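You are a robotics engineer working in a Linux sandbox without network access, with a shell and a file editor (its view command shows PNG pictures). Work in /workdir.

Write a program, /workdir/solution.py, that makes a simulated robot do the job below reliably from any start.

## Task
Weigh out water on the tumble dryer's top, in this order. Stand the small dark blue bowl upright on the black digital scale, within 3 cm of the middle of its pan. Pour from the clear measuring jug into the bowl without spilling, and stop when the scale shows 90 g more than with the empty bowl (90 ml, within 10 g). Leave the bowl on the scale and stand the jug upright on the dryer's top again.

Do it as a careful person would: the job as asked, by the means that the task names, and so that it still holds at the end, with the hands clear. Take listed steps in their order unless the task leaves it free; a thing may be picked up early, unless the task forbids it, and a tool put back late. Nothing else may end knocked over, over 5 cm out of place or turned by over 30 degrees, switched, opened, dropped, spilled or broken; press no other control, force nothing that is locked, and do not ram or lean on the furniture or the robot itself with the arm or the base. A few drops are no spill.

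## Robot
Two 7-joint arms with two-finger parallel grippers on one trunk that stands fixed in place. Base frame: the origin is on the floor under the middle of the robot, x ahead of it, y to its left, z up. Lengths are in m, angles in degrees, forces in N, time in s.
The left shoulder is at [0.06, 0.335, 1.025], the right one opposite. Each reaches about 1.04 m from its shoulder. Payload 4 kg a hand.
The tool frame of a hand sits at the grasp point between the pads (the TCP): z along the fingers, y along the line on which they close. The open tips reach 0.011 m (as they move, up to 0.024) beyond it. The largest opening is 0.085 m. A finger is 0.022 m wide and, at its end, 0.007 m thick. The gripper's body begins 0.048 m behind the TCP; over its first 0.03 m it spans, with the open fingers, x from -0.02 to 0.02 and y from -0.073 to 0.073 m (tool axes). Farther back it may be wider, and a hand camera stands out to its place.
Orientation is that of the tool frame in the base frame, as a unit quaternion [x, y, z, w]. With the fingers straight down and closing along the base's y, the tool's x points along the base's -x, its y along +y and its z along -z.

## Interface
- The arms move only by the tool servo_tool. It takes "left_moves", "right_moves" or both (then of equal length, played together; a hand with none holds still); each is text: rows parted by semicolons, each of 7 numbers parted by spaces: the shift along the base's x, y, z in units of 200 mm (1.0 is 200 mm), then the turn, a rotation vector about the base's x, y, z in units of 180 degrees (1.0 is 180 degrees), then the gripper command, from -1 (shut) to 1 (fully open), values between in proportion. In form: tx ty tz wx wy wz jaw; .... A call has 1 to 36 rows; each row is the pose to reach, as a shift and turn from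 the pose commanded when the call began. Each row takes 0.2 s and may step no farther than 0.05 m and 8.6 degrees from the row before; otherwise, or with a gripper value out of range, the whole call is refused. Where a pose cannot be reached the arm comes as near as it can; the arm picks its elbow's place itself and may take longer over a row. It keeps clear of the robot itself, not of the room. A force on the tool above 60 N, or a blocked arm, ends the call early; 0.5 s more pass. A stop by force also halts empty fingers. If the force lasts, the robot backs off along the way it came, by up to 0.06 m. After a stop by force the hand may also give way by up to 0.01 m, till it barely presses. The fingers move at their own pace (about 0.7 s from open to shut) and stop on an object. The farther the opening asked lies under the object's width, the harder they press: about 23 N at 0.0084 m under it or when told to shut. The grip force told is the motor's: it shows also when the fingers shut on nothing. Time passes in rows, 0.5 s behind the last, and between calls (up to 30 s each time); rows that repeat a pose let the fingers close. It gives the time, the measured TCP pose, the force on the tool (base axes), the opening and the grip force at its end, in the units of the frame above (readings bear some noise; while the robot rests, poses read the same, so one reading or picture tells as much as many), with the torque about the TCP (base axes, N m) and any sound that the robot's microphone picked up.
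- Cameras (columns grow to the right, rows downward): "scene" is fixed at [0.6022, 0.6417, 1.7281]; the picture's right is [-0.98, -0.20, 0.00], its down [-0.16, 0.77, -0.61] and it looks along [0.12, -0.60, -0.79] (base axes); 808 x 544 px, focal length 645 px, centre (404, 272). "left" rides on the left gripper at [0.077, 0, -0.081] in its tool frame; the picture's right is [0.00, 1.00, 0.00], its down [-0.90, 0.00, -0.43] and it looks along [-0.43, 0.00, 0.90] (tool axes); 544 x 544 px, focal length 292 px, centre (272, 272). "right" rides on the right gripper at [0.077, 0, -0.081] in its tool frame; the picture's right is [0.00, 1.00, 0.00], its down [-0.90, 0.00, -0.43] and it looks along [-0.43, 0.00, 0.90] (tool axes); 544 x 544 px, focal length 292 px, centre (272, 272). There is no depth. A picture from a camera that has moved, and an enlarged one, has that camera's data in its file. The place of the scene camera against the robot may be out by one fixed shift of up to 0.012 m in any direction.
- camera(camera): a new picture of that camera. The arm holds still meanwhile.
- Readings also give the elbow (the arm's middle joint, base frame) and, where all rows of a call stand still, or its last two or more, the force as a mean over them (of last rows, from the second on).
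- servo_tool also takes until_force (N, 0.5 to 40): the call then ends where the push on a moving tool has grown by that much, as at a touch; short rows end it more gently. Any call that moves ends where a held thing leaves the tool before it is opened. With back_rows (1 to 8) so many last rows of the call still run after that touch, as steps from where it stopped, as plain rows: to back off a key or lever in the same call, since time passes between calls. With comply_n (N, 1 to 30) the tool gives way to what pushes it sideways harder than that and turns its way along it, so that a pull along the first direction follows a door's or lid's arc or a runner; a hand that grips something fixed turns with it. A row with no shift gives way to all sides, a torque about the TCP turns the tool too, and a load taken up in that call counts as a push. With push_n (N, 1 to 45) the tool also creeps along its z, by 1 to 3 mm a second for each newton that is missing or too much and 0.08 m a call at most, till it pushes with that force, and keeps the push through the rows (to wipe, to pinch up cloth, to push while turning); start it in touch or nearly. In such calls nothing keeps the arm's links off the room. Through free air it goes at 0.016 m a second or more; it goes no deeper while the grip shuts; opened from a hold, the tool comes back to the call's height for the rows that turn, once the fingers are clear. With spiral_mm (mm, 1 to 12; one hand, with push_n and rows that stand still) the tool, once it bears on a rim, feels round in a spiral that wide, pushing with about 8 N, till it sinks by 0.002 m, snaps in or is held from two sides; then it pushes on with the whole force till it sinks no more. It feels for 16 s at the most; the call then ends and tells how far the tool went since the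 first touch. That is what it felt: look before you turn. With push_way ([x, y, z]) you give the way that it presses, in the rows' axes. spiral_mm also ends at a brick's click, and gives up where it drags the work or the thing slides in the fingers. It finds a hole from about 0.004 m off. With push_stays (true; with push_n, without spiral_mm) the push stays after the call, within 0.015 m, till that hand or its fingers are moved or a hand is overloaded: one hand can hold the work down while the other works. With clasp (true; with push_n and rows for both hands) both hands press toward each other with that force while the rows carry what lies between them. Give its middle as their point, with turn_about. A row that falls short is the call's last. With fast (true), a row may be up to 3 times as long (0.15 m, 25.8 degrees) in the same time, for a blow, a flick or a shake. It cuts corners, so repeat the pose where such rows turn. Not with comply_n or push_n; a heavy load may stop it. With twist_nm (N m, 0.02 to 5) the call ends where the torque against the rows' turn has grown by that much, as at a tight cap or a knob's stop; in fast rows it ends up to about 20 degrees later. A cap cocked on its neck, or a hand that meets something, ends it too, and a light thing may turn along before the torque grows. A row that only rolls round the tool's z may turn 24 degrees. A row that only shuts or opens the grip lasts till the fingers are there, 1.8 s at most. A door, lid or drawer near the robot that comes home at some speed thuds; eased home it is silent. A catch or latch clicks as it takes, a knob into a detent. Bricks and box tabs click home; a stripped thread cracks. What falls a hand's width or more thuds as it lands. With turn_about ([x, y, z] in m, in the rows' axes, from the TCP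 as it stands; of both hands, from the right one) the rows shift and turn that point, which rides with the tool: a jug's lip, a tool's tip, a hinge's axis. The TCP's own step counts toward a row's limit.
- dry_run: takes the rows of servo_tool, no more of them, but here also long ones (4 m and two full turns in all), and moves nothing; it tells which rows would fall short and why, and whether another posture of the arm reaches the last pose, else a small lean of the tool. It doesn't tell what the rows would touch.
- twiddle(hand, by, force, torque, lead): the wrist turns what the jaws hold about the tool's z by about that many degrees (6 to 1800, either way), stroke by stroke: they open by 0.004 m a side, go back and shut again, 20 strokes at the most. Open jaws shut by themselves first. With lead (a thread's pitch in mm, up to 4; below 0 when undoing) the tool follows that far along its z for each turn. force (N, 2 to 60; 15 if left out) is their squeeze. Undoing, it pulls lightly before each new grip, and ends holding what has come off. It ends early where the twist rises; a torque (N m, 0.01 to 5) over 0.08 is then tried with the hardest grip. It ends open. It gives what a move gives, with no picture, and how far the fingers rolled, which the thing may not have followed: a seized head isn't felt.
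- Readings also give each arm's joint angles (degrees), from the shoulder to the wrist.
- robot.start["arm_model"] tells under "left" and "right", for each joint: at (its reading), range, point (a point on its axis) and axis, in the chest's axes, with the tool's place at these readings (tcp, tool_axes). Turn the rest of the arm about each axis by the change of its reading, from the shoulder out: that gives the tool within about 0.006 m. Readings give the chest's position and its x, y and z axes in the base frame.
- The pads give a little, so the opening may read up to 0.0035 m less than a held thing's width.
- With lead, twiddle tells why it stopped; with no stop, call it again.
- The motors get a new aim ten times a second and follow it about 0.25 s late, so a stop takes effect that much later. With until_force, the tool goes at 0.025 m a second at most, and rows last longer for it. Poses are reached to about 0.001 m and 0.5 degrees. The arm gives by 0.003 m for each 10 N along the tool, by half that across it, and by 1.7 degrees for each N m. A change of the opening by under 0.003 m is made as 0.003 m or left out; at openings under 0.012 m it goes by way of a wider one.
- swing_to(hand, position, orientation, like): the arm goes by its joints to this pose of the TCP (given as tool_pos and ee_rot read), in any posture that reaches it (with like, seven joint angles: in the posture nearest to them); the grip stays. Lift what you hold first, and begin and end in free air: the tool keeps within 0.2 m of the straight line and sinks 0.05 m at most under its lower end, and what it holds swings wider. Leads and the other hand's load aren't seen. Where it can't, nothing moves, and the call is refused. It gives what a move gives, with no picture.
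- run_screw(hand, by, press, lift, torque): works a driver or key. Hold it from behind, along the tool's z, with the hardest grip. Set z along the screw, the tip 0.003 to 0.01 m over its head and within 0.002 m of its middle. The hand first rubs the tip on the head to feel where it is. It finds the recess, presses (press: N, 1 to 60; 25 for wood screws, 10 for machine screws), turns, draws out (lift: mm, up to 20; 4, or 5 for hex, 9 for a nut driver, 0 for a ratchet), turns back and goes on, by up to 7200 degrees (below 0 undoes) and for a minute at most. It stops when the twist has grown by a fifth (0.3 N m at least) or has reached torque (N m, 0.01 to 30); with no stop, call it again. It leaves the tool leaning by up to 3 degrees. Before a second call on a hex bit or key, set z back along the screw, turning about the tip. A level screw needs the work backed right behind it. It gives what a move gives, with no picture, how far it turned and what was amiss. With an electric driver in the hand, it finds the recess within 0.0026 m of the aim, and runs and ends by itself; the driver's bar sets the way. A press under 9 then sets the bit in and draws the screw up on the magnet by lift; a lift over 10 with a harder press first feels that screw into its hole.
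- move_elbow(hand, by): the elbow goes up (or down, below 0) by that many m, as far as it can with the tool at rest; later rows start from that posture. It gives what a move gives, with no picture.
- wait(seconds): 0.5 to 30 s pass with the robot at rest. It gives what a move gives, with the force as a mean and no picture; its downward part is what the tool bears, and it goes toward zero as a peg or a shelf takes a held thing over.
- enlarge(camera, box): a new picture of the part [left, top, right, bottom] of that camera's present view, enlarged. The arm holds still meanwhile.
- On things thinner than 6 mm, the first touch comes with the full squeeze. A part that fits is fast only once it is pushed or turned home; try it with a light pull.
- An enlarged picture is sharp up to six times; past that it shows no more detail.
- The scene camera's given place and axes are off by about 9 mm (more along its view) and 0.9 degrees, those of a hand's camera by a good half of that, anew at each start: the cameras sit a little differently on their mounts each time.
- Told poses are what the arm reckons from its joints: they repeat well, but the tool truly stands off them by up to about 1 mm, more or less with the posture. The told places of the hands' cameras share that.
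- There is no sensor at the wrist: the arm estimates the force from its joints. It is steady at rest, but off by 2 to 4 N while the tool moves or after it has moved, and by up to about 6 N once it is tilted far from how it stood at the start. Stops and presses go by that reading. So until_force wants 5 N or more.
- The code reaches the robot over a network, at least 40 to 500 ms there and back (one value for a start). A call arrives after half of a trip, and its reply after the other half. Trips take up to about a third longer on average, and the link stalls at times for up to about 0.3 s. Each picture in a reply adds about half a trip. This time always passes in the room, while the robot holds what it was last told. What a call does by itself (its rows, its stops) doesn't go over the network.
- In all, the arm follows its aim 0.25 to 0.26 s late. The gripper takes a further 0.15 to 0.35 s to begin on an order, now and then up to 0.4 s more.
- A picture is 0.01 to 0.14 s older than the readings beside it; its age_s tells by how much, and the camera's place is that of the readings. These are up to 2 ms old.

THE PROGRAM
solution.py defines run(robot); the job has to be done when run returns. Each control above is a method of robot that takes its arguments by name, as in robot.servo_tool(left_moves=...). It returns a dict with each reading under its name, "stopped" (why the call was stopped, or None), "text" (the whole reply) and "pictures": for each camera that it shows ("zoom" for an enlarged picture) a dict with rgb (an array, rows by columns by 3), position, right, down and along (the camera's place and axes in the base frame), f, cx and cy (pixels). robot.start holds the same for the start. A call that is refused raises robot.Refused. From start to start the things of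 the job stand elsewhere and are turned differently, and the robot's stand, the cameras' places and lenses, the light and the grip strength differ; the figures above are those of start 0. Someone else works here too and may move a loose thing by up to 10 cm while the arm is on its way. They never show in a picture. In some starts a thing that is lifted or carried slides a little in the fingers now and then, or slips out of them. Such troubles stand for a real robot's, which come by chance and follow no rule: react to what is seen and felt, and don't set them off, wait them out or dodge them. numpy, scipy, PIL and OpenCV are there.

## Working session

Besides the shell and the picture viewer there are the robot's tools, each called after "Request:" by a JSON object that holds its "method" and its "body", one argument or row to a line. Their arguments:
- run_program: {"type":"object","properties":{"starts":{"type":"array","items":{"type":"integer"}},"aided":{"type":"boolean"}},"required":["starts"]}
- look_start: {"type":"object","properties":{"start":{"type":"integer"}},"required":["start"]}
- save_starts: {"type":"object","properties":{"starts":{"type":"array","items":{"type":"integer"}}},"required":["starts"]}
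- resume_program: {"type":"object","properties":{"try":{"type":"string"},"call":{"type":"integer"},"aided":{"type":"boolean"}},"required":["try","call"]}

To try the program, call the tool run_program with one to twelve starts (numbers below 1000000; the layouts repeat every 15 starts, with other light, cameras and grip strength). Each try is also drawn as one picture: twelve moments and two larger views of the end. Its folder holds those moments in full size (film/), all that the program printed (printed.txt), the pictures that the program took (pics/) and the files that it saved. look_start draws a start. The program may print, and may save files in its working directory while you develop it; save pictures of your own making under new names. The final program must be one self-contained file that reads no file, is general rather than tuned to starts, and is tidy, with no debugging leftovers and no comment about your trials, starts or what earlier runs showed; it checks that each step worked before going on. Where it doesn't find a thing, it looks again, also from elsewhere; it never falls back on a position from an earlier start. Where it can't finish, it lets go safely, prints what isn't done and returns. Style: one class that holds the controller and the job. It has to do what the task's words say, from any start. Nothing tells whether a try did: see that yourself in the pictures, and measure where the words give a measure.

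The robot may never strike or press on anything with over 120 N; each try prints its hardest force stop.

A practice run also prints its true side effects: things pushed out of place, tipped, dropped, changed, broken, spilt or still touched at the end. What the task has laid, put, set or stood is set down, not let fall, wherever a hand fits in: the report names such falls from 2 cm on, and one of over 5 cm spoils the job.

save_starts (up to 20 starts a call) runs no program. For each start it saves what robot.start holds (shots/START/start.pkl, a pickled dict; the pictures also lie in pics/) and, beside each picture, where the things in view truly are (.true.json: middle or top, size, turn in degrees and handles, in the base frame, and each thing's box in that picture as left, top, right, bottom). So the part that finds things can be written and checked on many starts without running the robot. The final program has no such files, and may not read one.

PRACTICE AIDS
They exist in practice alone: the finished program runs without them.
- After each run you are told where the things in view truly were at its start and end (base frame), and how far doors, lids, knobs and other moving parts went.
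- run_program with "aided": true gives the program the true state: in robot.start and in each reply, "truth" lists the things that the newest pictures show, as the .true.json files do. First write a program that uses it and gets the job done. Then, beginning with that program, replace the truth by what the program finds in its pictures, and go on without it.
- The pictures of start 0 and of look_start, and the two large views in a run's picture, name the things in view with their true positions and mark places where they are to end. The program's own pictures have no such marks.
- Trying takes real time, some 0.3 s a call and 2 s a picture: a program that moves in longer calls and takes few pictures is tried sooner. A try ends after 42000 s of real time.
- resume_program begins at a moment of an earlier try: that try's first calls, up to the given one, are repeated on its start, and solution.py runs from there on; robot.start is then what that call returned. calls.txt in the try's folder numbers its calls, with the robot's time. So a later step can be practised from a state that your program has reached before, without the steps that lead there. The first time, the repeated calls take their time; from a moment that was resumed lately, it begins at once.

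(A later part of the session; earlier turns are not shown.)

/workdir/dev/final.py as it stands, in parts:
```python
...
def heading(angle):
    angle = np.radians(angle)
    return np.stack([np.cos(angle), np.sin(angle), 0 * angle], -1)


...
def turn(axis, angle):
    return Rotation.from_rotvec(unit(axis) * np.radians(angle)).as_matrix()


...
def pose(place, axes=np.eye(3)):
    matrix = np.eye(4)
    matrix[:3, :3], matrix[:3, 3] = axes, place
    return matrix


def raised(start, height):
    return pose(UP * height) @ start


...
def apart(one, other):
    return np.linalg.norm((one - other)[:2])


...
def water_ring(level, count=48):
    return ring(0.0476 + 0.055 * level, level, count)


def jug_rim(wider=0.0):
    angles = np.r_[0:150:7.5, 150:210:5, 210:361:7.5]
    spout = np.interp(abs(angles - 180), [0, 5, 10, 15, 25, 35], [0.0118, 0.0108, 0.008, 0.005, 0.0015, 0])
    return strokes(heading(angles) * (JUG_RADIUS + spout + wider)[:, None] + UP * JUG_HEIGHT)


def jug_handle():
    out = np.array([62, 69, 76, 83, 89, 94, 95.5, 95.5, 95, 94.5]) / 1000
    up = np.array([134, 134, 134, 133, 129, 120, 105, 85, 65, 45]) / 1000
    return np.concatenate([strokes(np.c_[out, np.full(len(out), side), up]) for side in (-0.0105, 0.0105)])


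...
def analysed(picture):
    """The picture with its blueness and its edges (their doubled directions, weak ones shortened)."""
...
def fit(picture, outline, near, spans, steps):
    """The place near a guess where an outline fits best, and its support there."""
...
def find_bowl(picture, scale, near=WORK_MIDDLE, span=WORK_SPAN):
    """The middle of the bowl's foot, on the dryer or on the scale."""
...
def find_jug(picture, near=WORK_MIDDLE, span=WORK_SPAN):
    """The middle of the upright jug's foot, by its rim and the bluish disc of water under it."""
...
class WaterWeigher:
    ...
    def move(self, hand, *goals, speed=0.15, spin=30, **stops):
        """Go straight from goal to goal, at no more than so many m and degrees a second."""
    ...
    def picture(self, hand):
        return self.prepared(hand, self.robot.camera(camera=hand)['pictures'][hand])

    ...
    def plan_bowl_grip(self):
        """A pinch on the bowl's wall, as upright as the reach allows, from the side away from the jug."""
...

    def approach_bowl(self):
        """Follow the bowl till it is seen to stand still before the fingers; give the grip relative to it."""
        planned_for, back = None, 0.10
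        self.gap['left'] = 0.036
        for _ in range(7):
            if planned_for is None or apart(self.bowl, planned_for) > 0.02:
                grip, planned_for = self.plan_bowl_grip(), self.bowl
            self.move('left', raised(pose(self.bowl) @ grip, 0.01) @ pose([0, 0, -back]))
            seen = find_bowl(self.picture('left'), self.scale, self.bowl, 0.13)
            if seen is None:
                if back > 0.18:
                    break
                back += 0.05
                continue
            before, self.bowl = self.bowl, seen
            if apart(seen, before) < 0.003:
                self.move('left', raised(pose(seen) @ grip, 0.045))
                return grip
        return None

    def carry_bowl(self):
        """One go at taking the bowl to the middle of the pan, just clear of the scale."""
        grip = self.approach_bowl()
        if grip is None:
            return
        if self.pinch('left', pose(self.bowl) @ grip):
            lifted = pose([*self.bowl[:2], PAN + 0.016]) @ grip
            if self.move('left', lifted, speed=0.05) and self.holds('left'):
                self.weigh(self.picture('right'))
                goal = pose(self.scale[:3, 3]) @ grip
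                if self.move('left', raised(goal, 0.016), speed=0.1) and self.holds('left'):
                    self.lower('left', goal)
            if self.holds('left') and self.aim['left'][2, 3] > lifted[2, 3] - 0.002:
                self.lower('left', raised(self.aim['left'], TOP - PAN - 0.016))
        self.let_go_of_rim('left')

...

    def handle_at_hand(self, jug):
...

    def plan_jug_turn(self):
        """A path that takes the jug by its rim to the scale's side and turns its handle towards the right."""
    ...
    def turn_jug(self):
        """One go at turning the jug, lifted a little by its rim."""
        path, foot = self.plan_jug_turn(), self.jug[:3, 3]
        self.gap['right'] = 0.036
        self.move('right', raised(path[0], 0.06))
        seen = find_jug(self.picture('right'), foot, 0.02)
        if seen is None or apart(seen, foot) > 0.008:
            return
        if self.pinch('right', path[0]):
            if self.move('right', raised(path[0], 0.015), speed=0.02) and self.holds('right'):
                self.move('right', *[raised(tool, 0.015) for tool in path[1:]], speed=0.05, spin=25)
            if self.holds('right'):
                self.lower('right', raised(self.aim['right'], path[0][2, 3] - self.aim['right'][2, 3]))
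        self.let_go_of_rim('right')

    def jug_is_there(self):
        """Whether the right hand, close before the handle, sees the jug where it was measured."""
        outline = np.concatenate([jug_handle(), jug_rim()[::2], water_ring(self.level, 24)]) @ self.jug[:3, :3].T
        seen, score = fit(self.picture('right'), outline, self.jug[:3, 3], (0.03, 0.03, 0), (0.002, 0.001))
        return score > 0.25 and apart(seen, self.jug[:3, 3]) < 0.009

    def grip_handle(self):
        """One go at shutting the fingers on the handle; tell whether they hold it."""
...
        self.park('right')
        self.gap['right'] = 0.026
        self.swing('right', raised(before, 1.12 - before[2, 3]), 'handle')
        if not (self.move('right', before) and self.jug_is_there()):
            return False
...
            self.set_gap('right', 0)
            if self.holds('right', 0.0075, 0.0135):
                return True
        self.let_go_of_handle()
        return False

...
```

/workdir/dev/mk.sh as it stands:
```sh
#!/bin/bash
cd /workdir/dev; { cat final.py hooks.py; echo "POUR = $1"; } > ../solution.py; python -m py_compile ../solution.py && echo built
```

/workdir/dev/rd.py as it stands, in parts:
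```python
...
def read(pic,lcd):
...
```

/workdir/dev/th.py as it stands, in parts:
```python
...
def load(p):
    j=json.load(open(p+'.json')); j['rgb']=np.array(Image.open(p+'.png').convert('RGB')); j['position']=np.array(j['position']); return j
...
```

```bash
cd /workdir; cp dev/final.py solution.py; cat > dev/sc.py <<'E'
import sys,glob,re,collections
import numpy as np
g=collections.defaultdict(list)
for f in sorted(glob.glob('/workdir/runs/%s*/log.txt'%sys.argv[1])):
    st=f.split('/')[-2][9:]
    L=open(f).read().splitlines()
    print(st, L[-1][:40] if L[-1].startswith('Done') else [l for l in L if 'Not done' in l], 'pinches', sum('servo l pinch' in l for l in L), 'turns', sum('servo r pinch' in l for l in L), 'handle', sum('set_gap<grip_handle' in l for l in L), 'stops', sum('STOP' in l for l in L), 'short', sum('SHORT' in l for l in L), 'dry', sum(l.startswith('DRY') for l in L), 'ref', sum(l.startswith('REFUSED') for l in L))
    for l in L:
        if l.startswith('SCORE'):
            w=l.split(); g[w[1]+' '+w[2]].append((float(w[4]),float(w[6]) if len(w)>6 else 0,st+':'+w[3]))
for k,v in sorted(g.items()):
    v.sort(); print(k,len(v),'median %.2f'%v[len(v)//2][0],'low',[(a,c) for a,b,c in v[:5]],'2nd range',min(b for a,b,c in v),max(b for a,b,c in v))
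E
python dev/sc.py 021
```

```text
102 Done: the bowl stands on the scale with  pinches 2 turns 2 handle 1 stops 0 short 0 dry 0 ref 0
53 Done: the bowl stands on the scale with  pinches 1 turns 0 handle 1 stops 0 short 0 dry 0 ref 0
54 Done: the bowl stands on the scale with  pinches 1 turns 2 handle 1 stops 0 short 0 dry 0 ref 0
55 Done: the bowl stands on the scale with  pinches 1 turns 1 handle 1 stops 0 short 0 dry 0 ref 0
56 Done: the bowl stands on the scale with  pinches 1 turns 2 handle 1 stops 0 short 0 dry 0 ref 0
57 Done: the bowl stands on the scale with  pinches 2 turns 2 handle 1 stops 0 short 0 dry 0 ref 0
58 Done: the bowl stands on the scale with  pinches 1 turns 1 handle 1 stops 0 short 0 dry 0 ref 0
59 Done: the bowl stands on the scale with  pinches 2 turns 0 handle 1 stops 0 short 0 dry 0 ref 0
60 Done: the bowl stands on the scale with  pinches 2 turns 2 handle 1 stops 0 short 0 dry 0 ref 0
68 Done: the bowl stands on the scale with  pinches 1 turns 0 handle 1 stops 0 short 0 dry 0 ref 0
70 Done: the bowl stands on the scale with  pinches 1 turns 1 handle 1 stops 0 short 0 dry 0 ref 0
72 Done: the bowl stands on the scale with  pinches 2 turns 2 handle 1 stops 1 short 0 dry 0 ref 0
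find_bowl approach_bowl 26 median 0.81 low [(0.72, '72:pic6'), (0.73, '72:pic11'), (0.75, '102:pic11'), (0.76, '57:pic11'), (0.77, '102:pic7')] 2nd range 0.18 0.3
find_bowl see_scale_and_bowl 41 median 0.94 low [(0.88, '70:pic5'), (0.89, '59:pic10'), (0.89, '59:pic5'), (0.89, '55:pic5'), (0.9, '102:pic10')] 2nd range 0.25 0.35
find_bowl watch 36 median 0.89 low [(0.85, '70:pic26'), (0.86, '70:pic30'), (0.86, '72:pic35'), (0.87, '60:pic35'), (0.87, '59:pic28')] 2nd range 0.24 0.31
find_display weigh 267 median -0.40 low [(-6.7, '59:pic8'), (-6.4, '56:pic40'), (-6.1, '54:pic7'), (-5.8, '60:pic3'), (-4.8, '59:pic16')] 2nd range 0 0
find_jug see_jug 78 median 0.73 low [(0.53, '68:pic13'), (0.54, '55:pic14'), (0.54, '59:pic19'), (0.55, '70:pic13'), (0.55, '53:pic28')] 2nd range 0.25 0.47
find_jug turn_jug 15 median 0.58 low [(0.54, '72:pic21'), (0.54, '57:pic21'), (0.56, '57:pic25'), (0.56, '58:pic17'), (0.57, '54:pic16')] 2nd range 0.0 0.14
find_pads survey 24 median 0.91 low [(0.87, '53:pic2'), (0.87, '54:pic2'), (0.87, '55:pic2'), (0.88, '72:pic2'), (0.89, '102:pic2')] 2nd range 0 0
jug_is_there grip_handle 12 median 0.51 low [(0.47, '70:pic20'), (0.48, '68:pic16'), (0.5, '60:pic29'), (0.5, '59:pic22'), (0.51, '54:pic24')] 2nd range 1.0 3.2
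measure_jug see_jug 39 median 0.70 low [(0.62, '60:pic20'), (0.62, '70:pic19'), (0.65, '72:pic20'), (0.66, '57:pic20'), (0.66, '70:pic34')] 2nd range 1.81 9.2
```

```bash
cd /workdir/dev; cat > tj.py <<'E'
import sys,json,glob,pickle
import numpy as np, cv2, final as F
rng=np.random.default_rng(0)
def there(p,jug,level=0.081):
    outline = np.concatenate([F.jug_handle(), F.jug_rim()[::2], F.water_ring(level, 24)]) @ jug[:3, :3].T
    seen, score = F.fit(p, outline, jug[:3, 3], (0.03, 0.03, 0), (0.002, 0.001))
    return round(float(score),2), round(1000*F.apart(seen,jug[:3,3]),1)
for tag in('turn_jug','jug_is_there'):
  out=[];fp=[]
  for f in sorted(glob.glob('../runs/0[12][1-9]*/d*_right_%s.pkl'%tag)):
    d=pickle.load(open(f,'rb'))
    if 'offset' not in d: continue
    pic=dict(d['pic']); pic['rgb']=cv2.imdecode(pic['rgb'],1); pic['position']=np.array(pic['position'])+d['tool'][:3,:3]@d['offset']
    t=d['truth']['water jug']; o=np.array(t['centre'])-0.0135*F.heading(t['yaw']); o[2]=.85
    p=F.analysed(pic); jug=F.pose(o,F.turn(F.UP,t['yaw'])); out.append(there(p,jug))
    for k in range(6):
        s,off=there(p,F.pose(F.heading(rng.uniform(0,360))*rng.uniform(0.02,0.1))@jug)
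        if off<9: fp.append(s)
  print(tag,sorted(out)); print(' false',sorted(fp),'of',6*len(out))
E
python tj.py; cd ..; for s in 72 60 59; do echo == $s; grep "find_bowl \[\|find_bowl None\|servo l" runs/021_start$s/log.txt | head -30 | sed 's/ q \[[^]]*\]//;s/<carry_bowl<centre_bowl//' | grep -v "park\|let_go" | cut -c1-150 | head -16; done
```

```text
turn_jug [(0.37, np.float64(0.0)), (0.37, np.float64(5.0)), (0.41, np.float64(2.2)), (0.41, np.float64(2.2)), (0.43, np.float64(0.0)), (0.43, np.float64(3.0)), (0.44, np.float64(3.6)), (0.44, np.float64(5.0)), (0.45, np.float64(0.0)), (0.45, np.float64(2.2)), (0.45, np.float64(4.1)), (0.46, np.float64(1.0)), (0.47, np.float64(1.4)), (0.47, np.float64(2.2)), (0.47, np.float64(3.6)), (0.48, np.float64(2.2)), (0.48, np.float64(2.2)), (0.49, np.float64(1.0)), (0.49, np.float64(2.2)), (0.49, np.float64(3.6)), (0.5, np.float64(2.2)), (0.5, np.float64(2.2)), (0.51, np.float64(0.0)), (0.51, np.float64(1.0)), (0.53, np.float64(3.6)), (0.54, np.float64(0.0)), (0.54, np.float64(2.2)), (0.55, np.float64(1.0)), (0.55, np.float64(2.0)), (0.55, np.float64(2.2)), (0.57, np.float64(2.8)), (0.58, np.float64(1.0)), (0.58, np.float64(1.4)), (0.58, np.float64(2.0)), (0.62, np.float64(2.2))]
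 false [0.12, 0.14, 0.17, 0.18, 0.19] of 210
jug_is_there [(0.42, np.float64(1.0)), (0.43, np.float64(1.0)), (0.43, np.float64(2.8)), (0.44, np.float64(2.2)), (0.47, np.float64(0.0)), (0.47, np.float64(1.0)), (0.47, np.float64(3.2)), (0.48, np.float64(1.0)), (0.48, np.float64(1.0)), (0.48, np.float64(1.4)), (0.49, np.float64(0.0)), (0.49, np.float64(1.0)), (0.49, np.float64(1.4)), (0.5, np.float64(1.0)), (0.5, np.float64(1.0)), (0.5, np.float64(1.4)), (0.5, np.float64(1.4)), (0.5, np.float64(2.2)), (0.51, np.float64(1.0)), (0.51, np.float64(1.4)), (0.51, np.float64(1.4)), (0.52, np.float64(0.0)), (0.53, np.float64(1.0)), (0.53, np.float64(1.4)), (0.53, np.float64(1.4)), (0.53, np.float64(1.4)), (0.53, np.float64(3.2)), (0.53, np.float64(3.2)), (0.54, np.float64(1.4)), (0.54, np.float64(3.2)), (0.54, np.float64(4.1)), (0.57, np.float64(1.0))]
 false [0.12, 0.12, 0.15, 0.17, 0.18, 0.19] of 192
== 72
  pic5 find_bowl [0.9427, 0.1567, 0.85] ([0.938, 0.156, 0.871], 145.0, 0)
#9 t25.4 servo l approach_bowl [0.8654, 0.2103, 0.9773] F [-1.2, -0.2, -0.9] gap 0.0365 
  pic6 find_bowl [0.939, 0.1588, 0.85] ([0.938, 0.156, 0.871], 145.0, 0)
#11 t26.6 servo l approach_bowl [0.8625, 0.2121, 0.9783] F [-1.0, -0.8, -0.8] gap 0.0365 
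  pic7 find_bowl [0.9391, 0.1565, 0.85] ([0.938, 0.156, 0.871], 145.0, 0)
#13 t28.2 servo l approach_bowl [0.928, 0.1967, 0.9397] F [0.4, -0.2, -2.2] gap 0.0365 
#14 t30.6 servo l pinch [0.9278, 0.197, 0.8935] F [-0.5, -1.1, 0.7] gap 0.0365 
#15 t32.5 servo l set_gap<pinch<carry_bowl [0.9277, 0.197, 0.8936] F [-0.5, -1.1, 0.7] gap 0.0 
  pic10 find_bowl [0.9667, 0.0627, 0.85] ([0.962, 0.062, 0.871], 142.0, 0)
#25 t50.4 servo l approach_bowl [0.8863, 0.1268, 0.9671] F [-0.4, 0.4, -0.3] gap 0.0355 
  pic11 find_bowl [0.9642, 0.0638, 0.85] ([0.962, 0.062, 0.871], 142.0, 0)
#27 t52.7 servo l approach_bowl [0.9593, 0.106, 0.939] F [0.7, 0.4, -0.2] gap 0.0355 
#28 t55.2 servo l pinch [0.9583, 0.1063, 0.8932] F [-1.2, -0.2, -0.6] gap 0.0355 
#29 t57.3 servo l set_gap<pinch<carry_bowl [0.9582, 0.1062, 0.8941] F [-2.2, 0.7, -0.5] gap 0.008 
#30 t58.7 servo l carry_bowl<centre_bowl [0.9584, 0.1062, 0.9275] F [-0.6, 0.5, -3.5] gap 0.008 
#34 t62.5 servo l carry_bowl<centre_bowl [0.761, 0.0614, 0.9277] F [-0.4, -0.9, -3.7] gap 0.008 
== 60
  pic5 find_bowl [0.8841, 0.2501, 0.85] ([0.884, 0.25, 0.871], -145.0, 0)
#9 t27.0 servo l approach_bowl [0.8143, 0.2958, 0.9887] F [0.4, -1.0, -0.9] gap 0.0361 
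  pic6 find_bowl [0.8868, 0.2498, 0.85] ([0.884, 0.25, 0.871], -145.0, 0)
#11 t29.1 servo l approach_bowl [0.8704, 0.2876, 0.9402] F [-0.4, -0.5, 0.8] gap 0.0361 
#12 t31.6 servo l pinch [0.8702, 0.2881, 0.8936] F [-0.2, -0.9, 1.0] gap 0.0361 
#13 t33.9 servo l set_gap<pinch<carry_bowl [0.8702, 0.2882, 0.8937] F [-0.3, -0.6, 1.4] gap 0.0 
  pic9 find_bowl [0.8087, 0.2701, 0.85] ([0.809, 0.27, 0.871], -144.0, 0)
#23 t52.1 servo l approach_bowl [0.7436, 0.3066, 0.9948] F [-1.0, -0.3, 0.0] gap 0.0361 
  pic10 find_bowl [0.8122, 0.272, 0.85] ([0.809, 0.27, 0.871], -144.0, 0)
#25 t53.7 servo l approach_bowl [0.7473, 0.3087, 0.9953] F [-0.7, -1.4, -0.9] gap 0.0361 
  pic11 find_bowl [0.8119, 0.2717, 0.85] ([0.809, 0.27, 0.871], -144.0, 0)
#27 t55.7 servo l approach_bowl [0.7882, 0.3051, 0.9397] F [-0.5, -0.8, -0.1] gap 0.0361 
#28 t58.4 servo l pinch [0.788, 0.3052, 0.8932] F [-0.4, -0.4, 1.2] gap 0.0361 
#29 t60.6 servo l set_gap<pinch<carry_bowl [0.788, 0.3051, 0.8931] F [-0.3, 0.2, 1.0] gap 0.0081 
#30 t62.2 servo l carry_bowl<centre_bowl [0.7877, 0.3054, 0.9278] F [-0.7, -0.2, -2.4] gap 0.0076 
#34 t67.0 servo l carry_bowl<centre_bowl [0.7438, 0.0986, 0.9275] F [0.7, 0.0, -1.7] gap 0.0076 
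== 59
  pic5 find_bowl [0.9721, 0.1571, 0.85] ([0.985, 0.159, 0.871], -9.0, 0)
#9 t27.4 servo l approach_bowl [0.8869, 0.2135, 0.9658] F [-1.4, 0.1, -1.4] gap 0.0364 
  pic6 find_bowl [0.9832, 0.1606, 0.85] ([0.985, 0.159, 0.871], -9.0, 0)
#11 t28.9 servo l approach_bowl [0.8971, 0.2175, 0.9654] F [-1.1, -0.7, -1.8] gap 0.0364 
  pic7 find_bowl [0.9839, 0.1607, 0.85] ([0.985, 0.159, 0.871], -9.0, 0)
#13 t31.0 servo l approach_bowl [0.9742, 0.2012, 0.9399] F [-1.2, -1.8, -1.3] gap 0.0364 
#14 t33.7 servo l pinch [0.9745, 0.202, 0.8934] F [-1.1, -1.7, -0.6] gap 0.036 
#15 t35.9 servo l set_gap<pinch<carry_bowl [0.9746, 0.2019, 0.8937] F [-1.1, -1.7, -0.6] gap 0.0 
  pic10 find_bowl [0.9367, 0.0775, 0.85] ([0.947, 0.078, 0.871], -10.0, 0)
#25 t55.8 servo l approach_bowl [0.8566, 0.1419, 0.9654] F [-1.4, -0.6, -1.6] gap 0.036 
  pic11 find_bowl [0.9444, 0.079, 0.85] ([0.947, 0.078, 0.871], -10.0, 0)
#27 t57.3 servo l approach_bowl [0.8639, 0.1434, 0.9659] F [-1.4, -1.4, -1.5] gap 0.036 
  pic12 find_bowl [0.9451, 0.0791, 0.85] ([0.947, 0.078, 0.871], -10.0, 0)
#29 t59.2 servo l approach_bowl [0.9396, 0.1207, 0.9389] F [-2.0, 0.0, -0.1] gap 0.036 
#30 t61.8 servo l pinch [0.9396, 0.1212, 0.8934] F [-2.9, 0.0, -1.4] gap 0.036 
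#31 t64.0 servo l set_gap<pinch<carry_bowl [0.9395, 0.1213, 0.893] F [-2.9, 0.7, -1.0] gap 0.0088 
```

```bash
cd /workdir; python - <<'E'
s=open('dev/final.py').read()
def rep(a,b):
    global s
    assert s.count(a)==1,(s.count(a),a)
    s=s.replace(a,b)
a=s.index("    def approach_bowl(self):"); b=s.index("    def carry_bowl(self):")
s=s[:a]+'''    def see_bowl_from(self, tool):
        self.move('left', tool)
        return find_bowl(self.picture('left'), self.scale, self.bowl, 0.13)

    def approach_bowl(self):
        """Bring the fingers over the bowl's rim, following it if it moves; give the grip relative to it."""
        planned_for, back = None, 0.10
        self.gap['left'] = 0.036
        for _ in range(8):
            if planned_for is None or apart(self.bowl, planned_for) > 0.02:
                grip, planned_for = self.plan_bowl_grip(), self.bowl
            seen = self.see_bowl_from(raised(pose(self.bowl) @ grip, 0.01) @ pose([0, 0, -back]))
            if seen is None:
                back += 0.05
                if back > 0.22:
                    break
                continue
            before, self.bowl = self.bowl, seen
            if apart(seen, before) < 0.003:
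                # So close, a finger may hide the bowl: only seeing it elsewhere counts against the grip.
                seen = self.see_bowl_from(raised(pose(self.bowl) @ grip, 0.045))
                if seen is None or apart(seen, self.bowl) < 0.012:
                    return grip
                self.bowl = seen
        return None

'''+s[b:]
a=s.index("    def jug_is_there(self):"); b=s.index("    def grip_handle(self):")
there=s[a:b].replace("Whether the right hand, close before the handle, sees the jug where it was measured.","Whether the right hand, about to grip the jug, still sees it where it was measured.")
s=s[:a]+s[b:]
rep("    def handle_at_hand(self, jug):",there+"    def handle_at_hand(self, jug):")
rep('''        path, foot = self.plan_jug_turn(), self.jug[:3, 3]
''','''        path = self.plan_jug_turn()
''')
rep('''        seen = find_jug(self.picture('right'), foot, 0.02)
        if seen is None or apart(seen, foot) > 0.008:
            return
''','''        if not self.jug_is_there():
            return
''')
open('dev/final.py','w').write(s)
E
dev/mk.sh False; sed -n '/the bowl$/,/the job$/p' dev/final.py | head -130
```

```text
built
    # ------------------------------------------------------------ the bowl

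    def bowl_centred(self, within):
        return self.bowl[2] == PAN and apart(self.bowl, self.scale[:3, 3]) < within

    def plan_bowl_grip(self):
        """A pinch on the bowl's wall, as upright as the reach allows, from the side away from the jug."""
        options = []
        for lean, around in product((20, -20, 30, -30, 40, -40, 50, -50, 58, -58), range(0, 360, 5)):
            grip = rim_pinch(around, lean, BOWL_RADIUS - 0.003, BOWL_HEIGHT, BOWL_TAPER, 0.022)
            path = [pose(foot) @ grip for foot in (self.bowl, self.scale[:3, 3])]
            reach = max(wrist_reach('left', raised(tool, height)) for tool in path for height in (0, 0.07))
            askew = abs(wrap(azimuth(grip[:3, 2]) - azimuth(self.bowl - SHOULDER['left'])))
            options.append((abs(lean) + 0.3 * askew + 1500 * max(0, reach - WRIST_FAR) + 5 * (grip[1, 3] < 0), path))
        return pose(-self.bowl) @ self.first_reachable('left', options)[0]

    def see_bowl_from(self, tool):
        self.move('left', tool)
        return find_bowl(self.picture('left'), self.scale, self.bowl, 0.13)

    def approach_bowl(self):
        """Bring the fingers over the bowl's rim, following it if it moves; give the grip relative to it."""
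        planned_for, back = None, 0.10
        self.gap['left'] = 0.036
        for _ in range(8):
            if planned_for is None or apart(self.bowl, planned_for) > 0.02:
                grip, planned_for = self.plan_bowl_grip(), self.bowl
            seen = self.see_bowl_from(raised(pose(self.bowl) @ grip, 0.01) @ pose([0, 0, -back]))
            if seen is None:
                back += 0.05
                if back > 0.22:
                    break
                continue
            before, self.bowl = self.bowl, seen
            if apart(seen, before) < 0.003:
                # So close, a finger may hide the bowl: only seeing it elsewhere counts against the grip.
                seen = self.see_bowl_from(raised(pose(self.bowl) @ grip, 0.045))
                if seen is None or apart(seen, self.bowl) < 0.012:
                    return grip
                self.bowl = seen
        return None

    def carry_bowl(self):
        """One go at taking the bowl to the middle of the pan, just clear of the scale."""
        grip = self.approach_bowl()
        if grip is None:
            return
        if self.pinch('left', pose(self.bowl) @ grip):
            lifted = pose([*self.bowl[:2], PAN + 0.016]) @ grip
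            if self.move('left', lifted, speed=0.05) and self.holds('left'):
                self.weigh(self.picture('right'))
                goal = pose(self.scale[:3, 3]) @ grip
                if self.move('left', raised(goal, 0.016), speed=0.1) and self.holds('left'):
                    self.lower('left', goal)
            if self.holds('left') and self.aim['left'][2, 3] > lifted[2, 3] - 0.002:
                self.lower('left', raised(self.aim['left'], TOP - PAN - 0.016))
        self.let_go_of_rim('left')

    def centre_bowl(self):
        for _ in range(6):
            self.survey('left', self.see_scale_and_bowl, 'the scale with the bowl')
            if self.bowl_centred(0.015 if self.tare is None else 0.023) and self.grams > 0:
                return
            self.carry_bowl()
        raise RuntimeError('the bowl could not be stood on the scale')

    # ------------------------------------------------------------ the jug

    def jug_is_there(self):
        """Whether the right hand, about to grip the jug, still sees it where it was measured."""
        outline = np.concatenate([jug_handle(), jug_rim()[::2], water_ring(self.level, 24)]) @ self.jug[:3, :3].T
        seen, score = fit(self.picture('right'), outline, self.jug[:3, 3], (0.03, 0.03, 0), (0.002, 0.001))
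        return score > 0.25 and apart(seen, self.jug[:3, 3]) < 0.009

    def handle_at_hand(self, jug):
        return (-115 < azimuth(jug[:3, 0]) < -50 and wrist_reach('right', handle_grip(jug)) < WRIST_FAR
                and wrist_reach('right', handle_grip(jug, 0.08)) > WRIST_NEAR)

    def plan_jug_turn(self):
        """A path that takes the jug by its rim to the scale's side and turns its handle towards the right."""
        foot, facing = self.jug[:3, 3], azimuth(self.jug[:3, 0])
        spot = carried(self.scale, [-0.02, -0.21, TOP - PAN])
        options = []
        for goal, share in product((-90, -75, -60, -105), (1, 0.75, 0.5)):
            angle = wrap(goal - facing)
            stands = [self.jug] + [pose(spot, turn(UP, facing + angle * share * part)) for part in (0, 0.33, 0.67, 1)]
            for lean, around in product((15, -15, 25, -25, 35, -35), np.r_[50:126:15, -50:-126:-15]):
                grip = rim_pinch(around, lean, JUG_RADIUS, JUG_HEIGHT, JUG_TAPER, 0.03)
                path = [stand @ grip for stand in stands]
                reach = max(wrist_reach('right', raised(tool, 0.06)) for tool in path)
                askew = max(abs(wrap(azimuth(tool[:3, 2]) - 10)) for tool in path)
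                far_side = max(0, path[0][0, 3] - max(spot[0] + 0.08, foot[0] - 0.03))
                cost = (0.1 * abs(angle) + 100 * (1 - share) + 0.3 * abs(lean) + 0.3 * abs(goal + 85) + 500 * far_side
                        + 2000 * max(0, reach - WRIST_FAR) + 0.5 * max(0, askew - 60) + 5 * max(0, askew - 90))
                options.append((cost, path))
        return self.first_reachable('right', options)

    def turn_jug(self):
        """One go at turning the jug, lifted a little by its rim."""
        path = self.plan_jug_turn()
        self.gap['right'] = 0.036
        self.move('right', raised(path[0], 0.06))
        if not self.jug_is_there():
            return
        if self.pinch('right', path[0]):
            if self.move('right', raised(path[0], 0.015), speed=0.02) and self.holds('right'):
                self.move('right', *[raised(tool, 0.015) for tool in path[1:]], speed=0.05, spin=25)
            if self.holds('right'):
                self.lower('right', raised(self.aim['right'], path[0][2, 3] - self.aim['right'][2, 3]))
        self.let_go_of_rim('right')

    def grip_handle(self):
        """One go at shutting the fingers on the handle; tell whether they hold it."""
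        before = handle_grip(self.jug, 0.08)
        self.park('right')
        self.gap['right'] = 0.026
        self.swing('right', raised(before, 1.12 - before[2, 3]), 'handle')
        if not (self.move('right', before) and self.jug_is_there()):
            return False
        if self.move('right', handle_grip(self.jug), speed=0.05, until_force=10):
            self.set_gap('right', 0)
            if self.holds('right', 0.0075, 0.0135):
                return True
        self.let_go_of_handle()
        return False

    def let_go_of_handle(self):
        self.set_gap('right', 0.026)
        self.move('right', self.aim['right'] @ pose([0, 0, -0.08]), speed=0.06)
```

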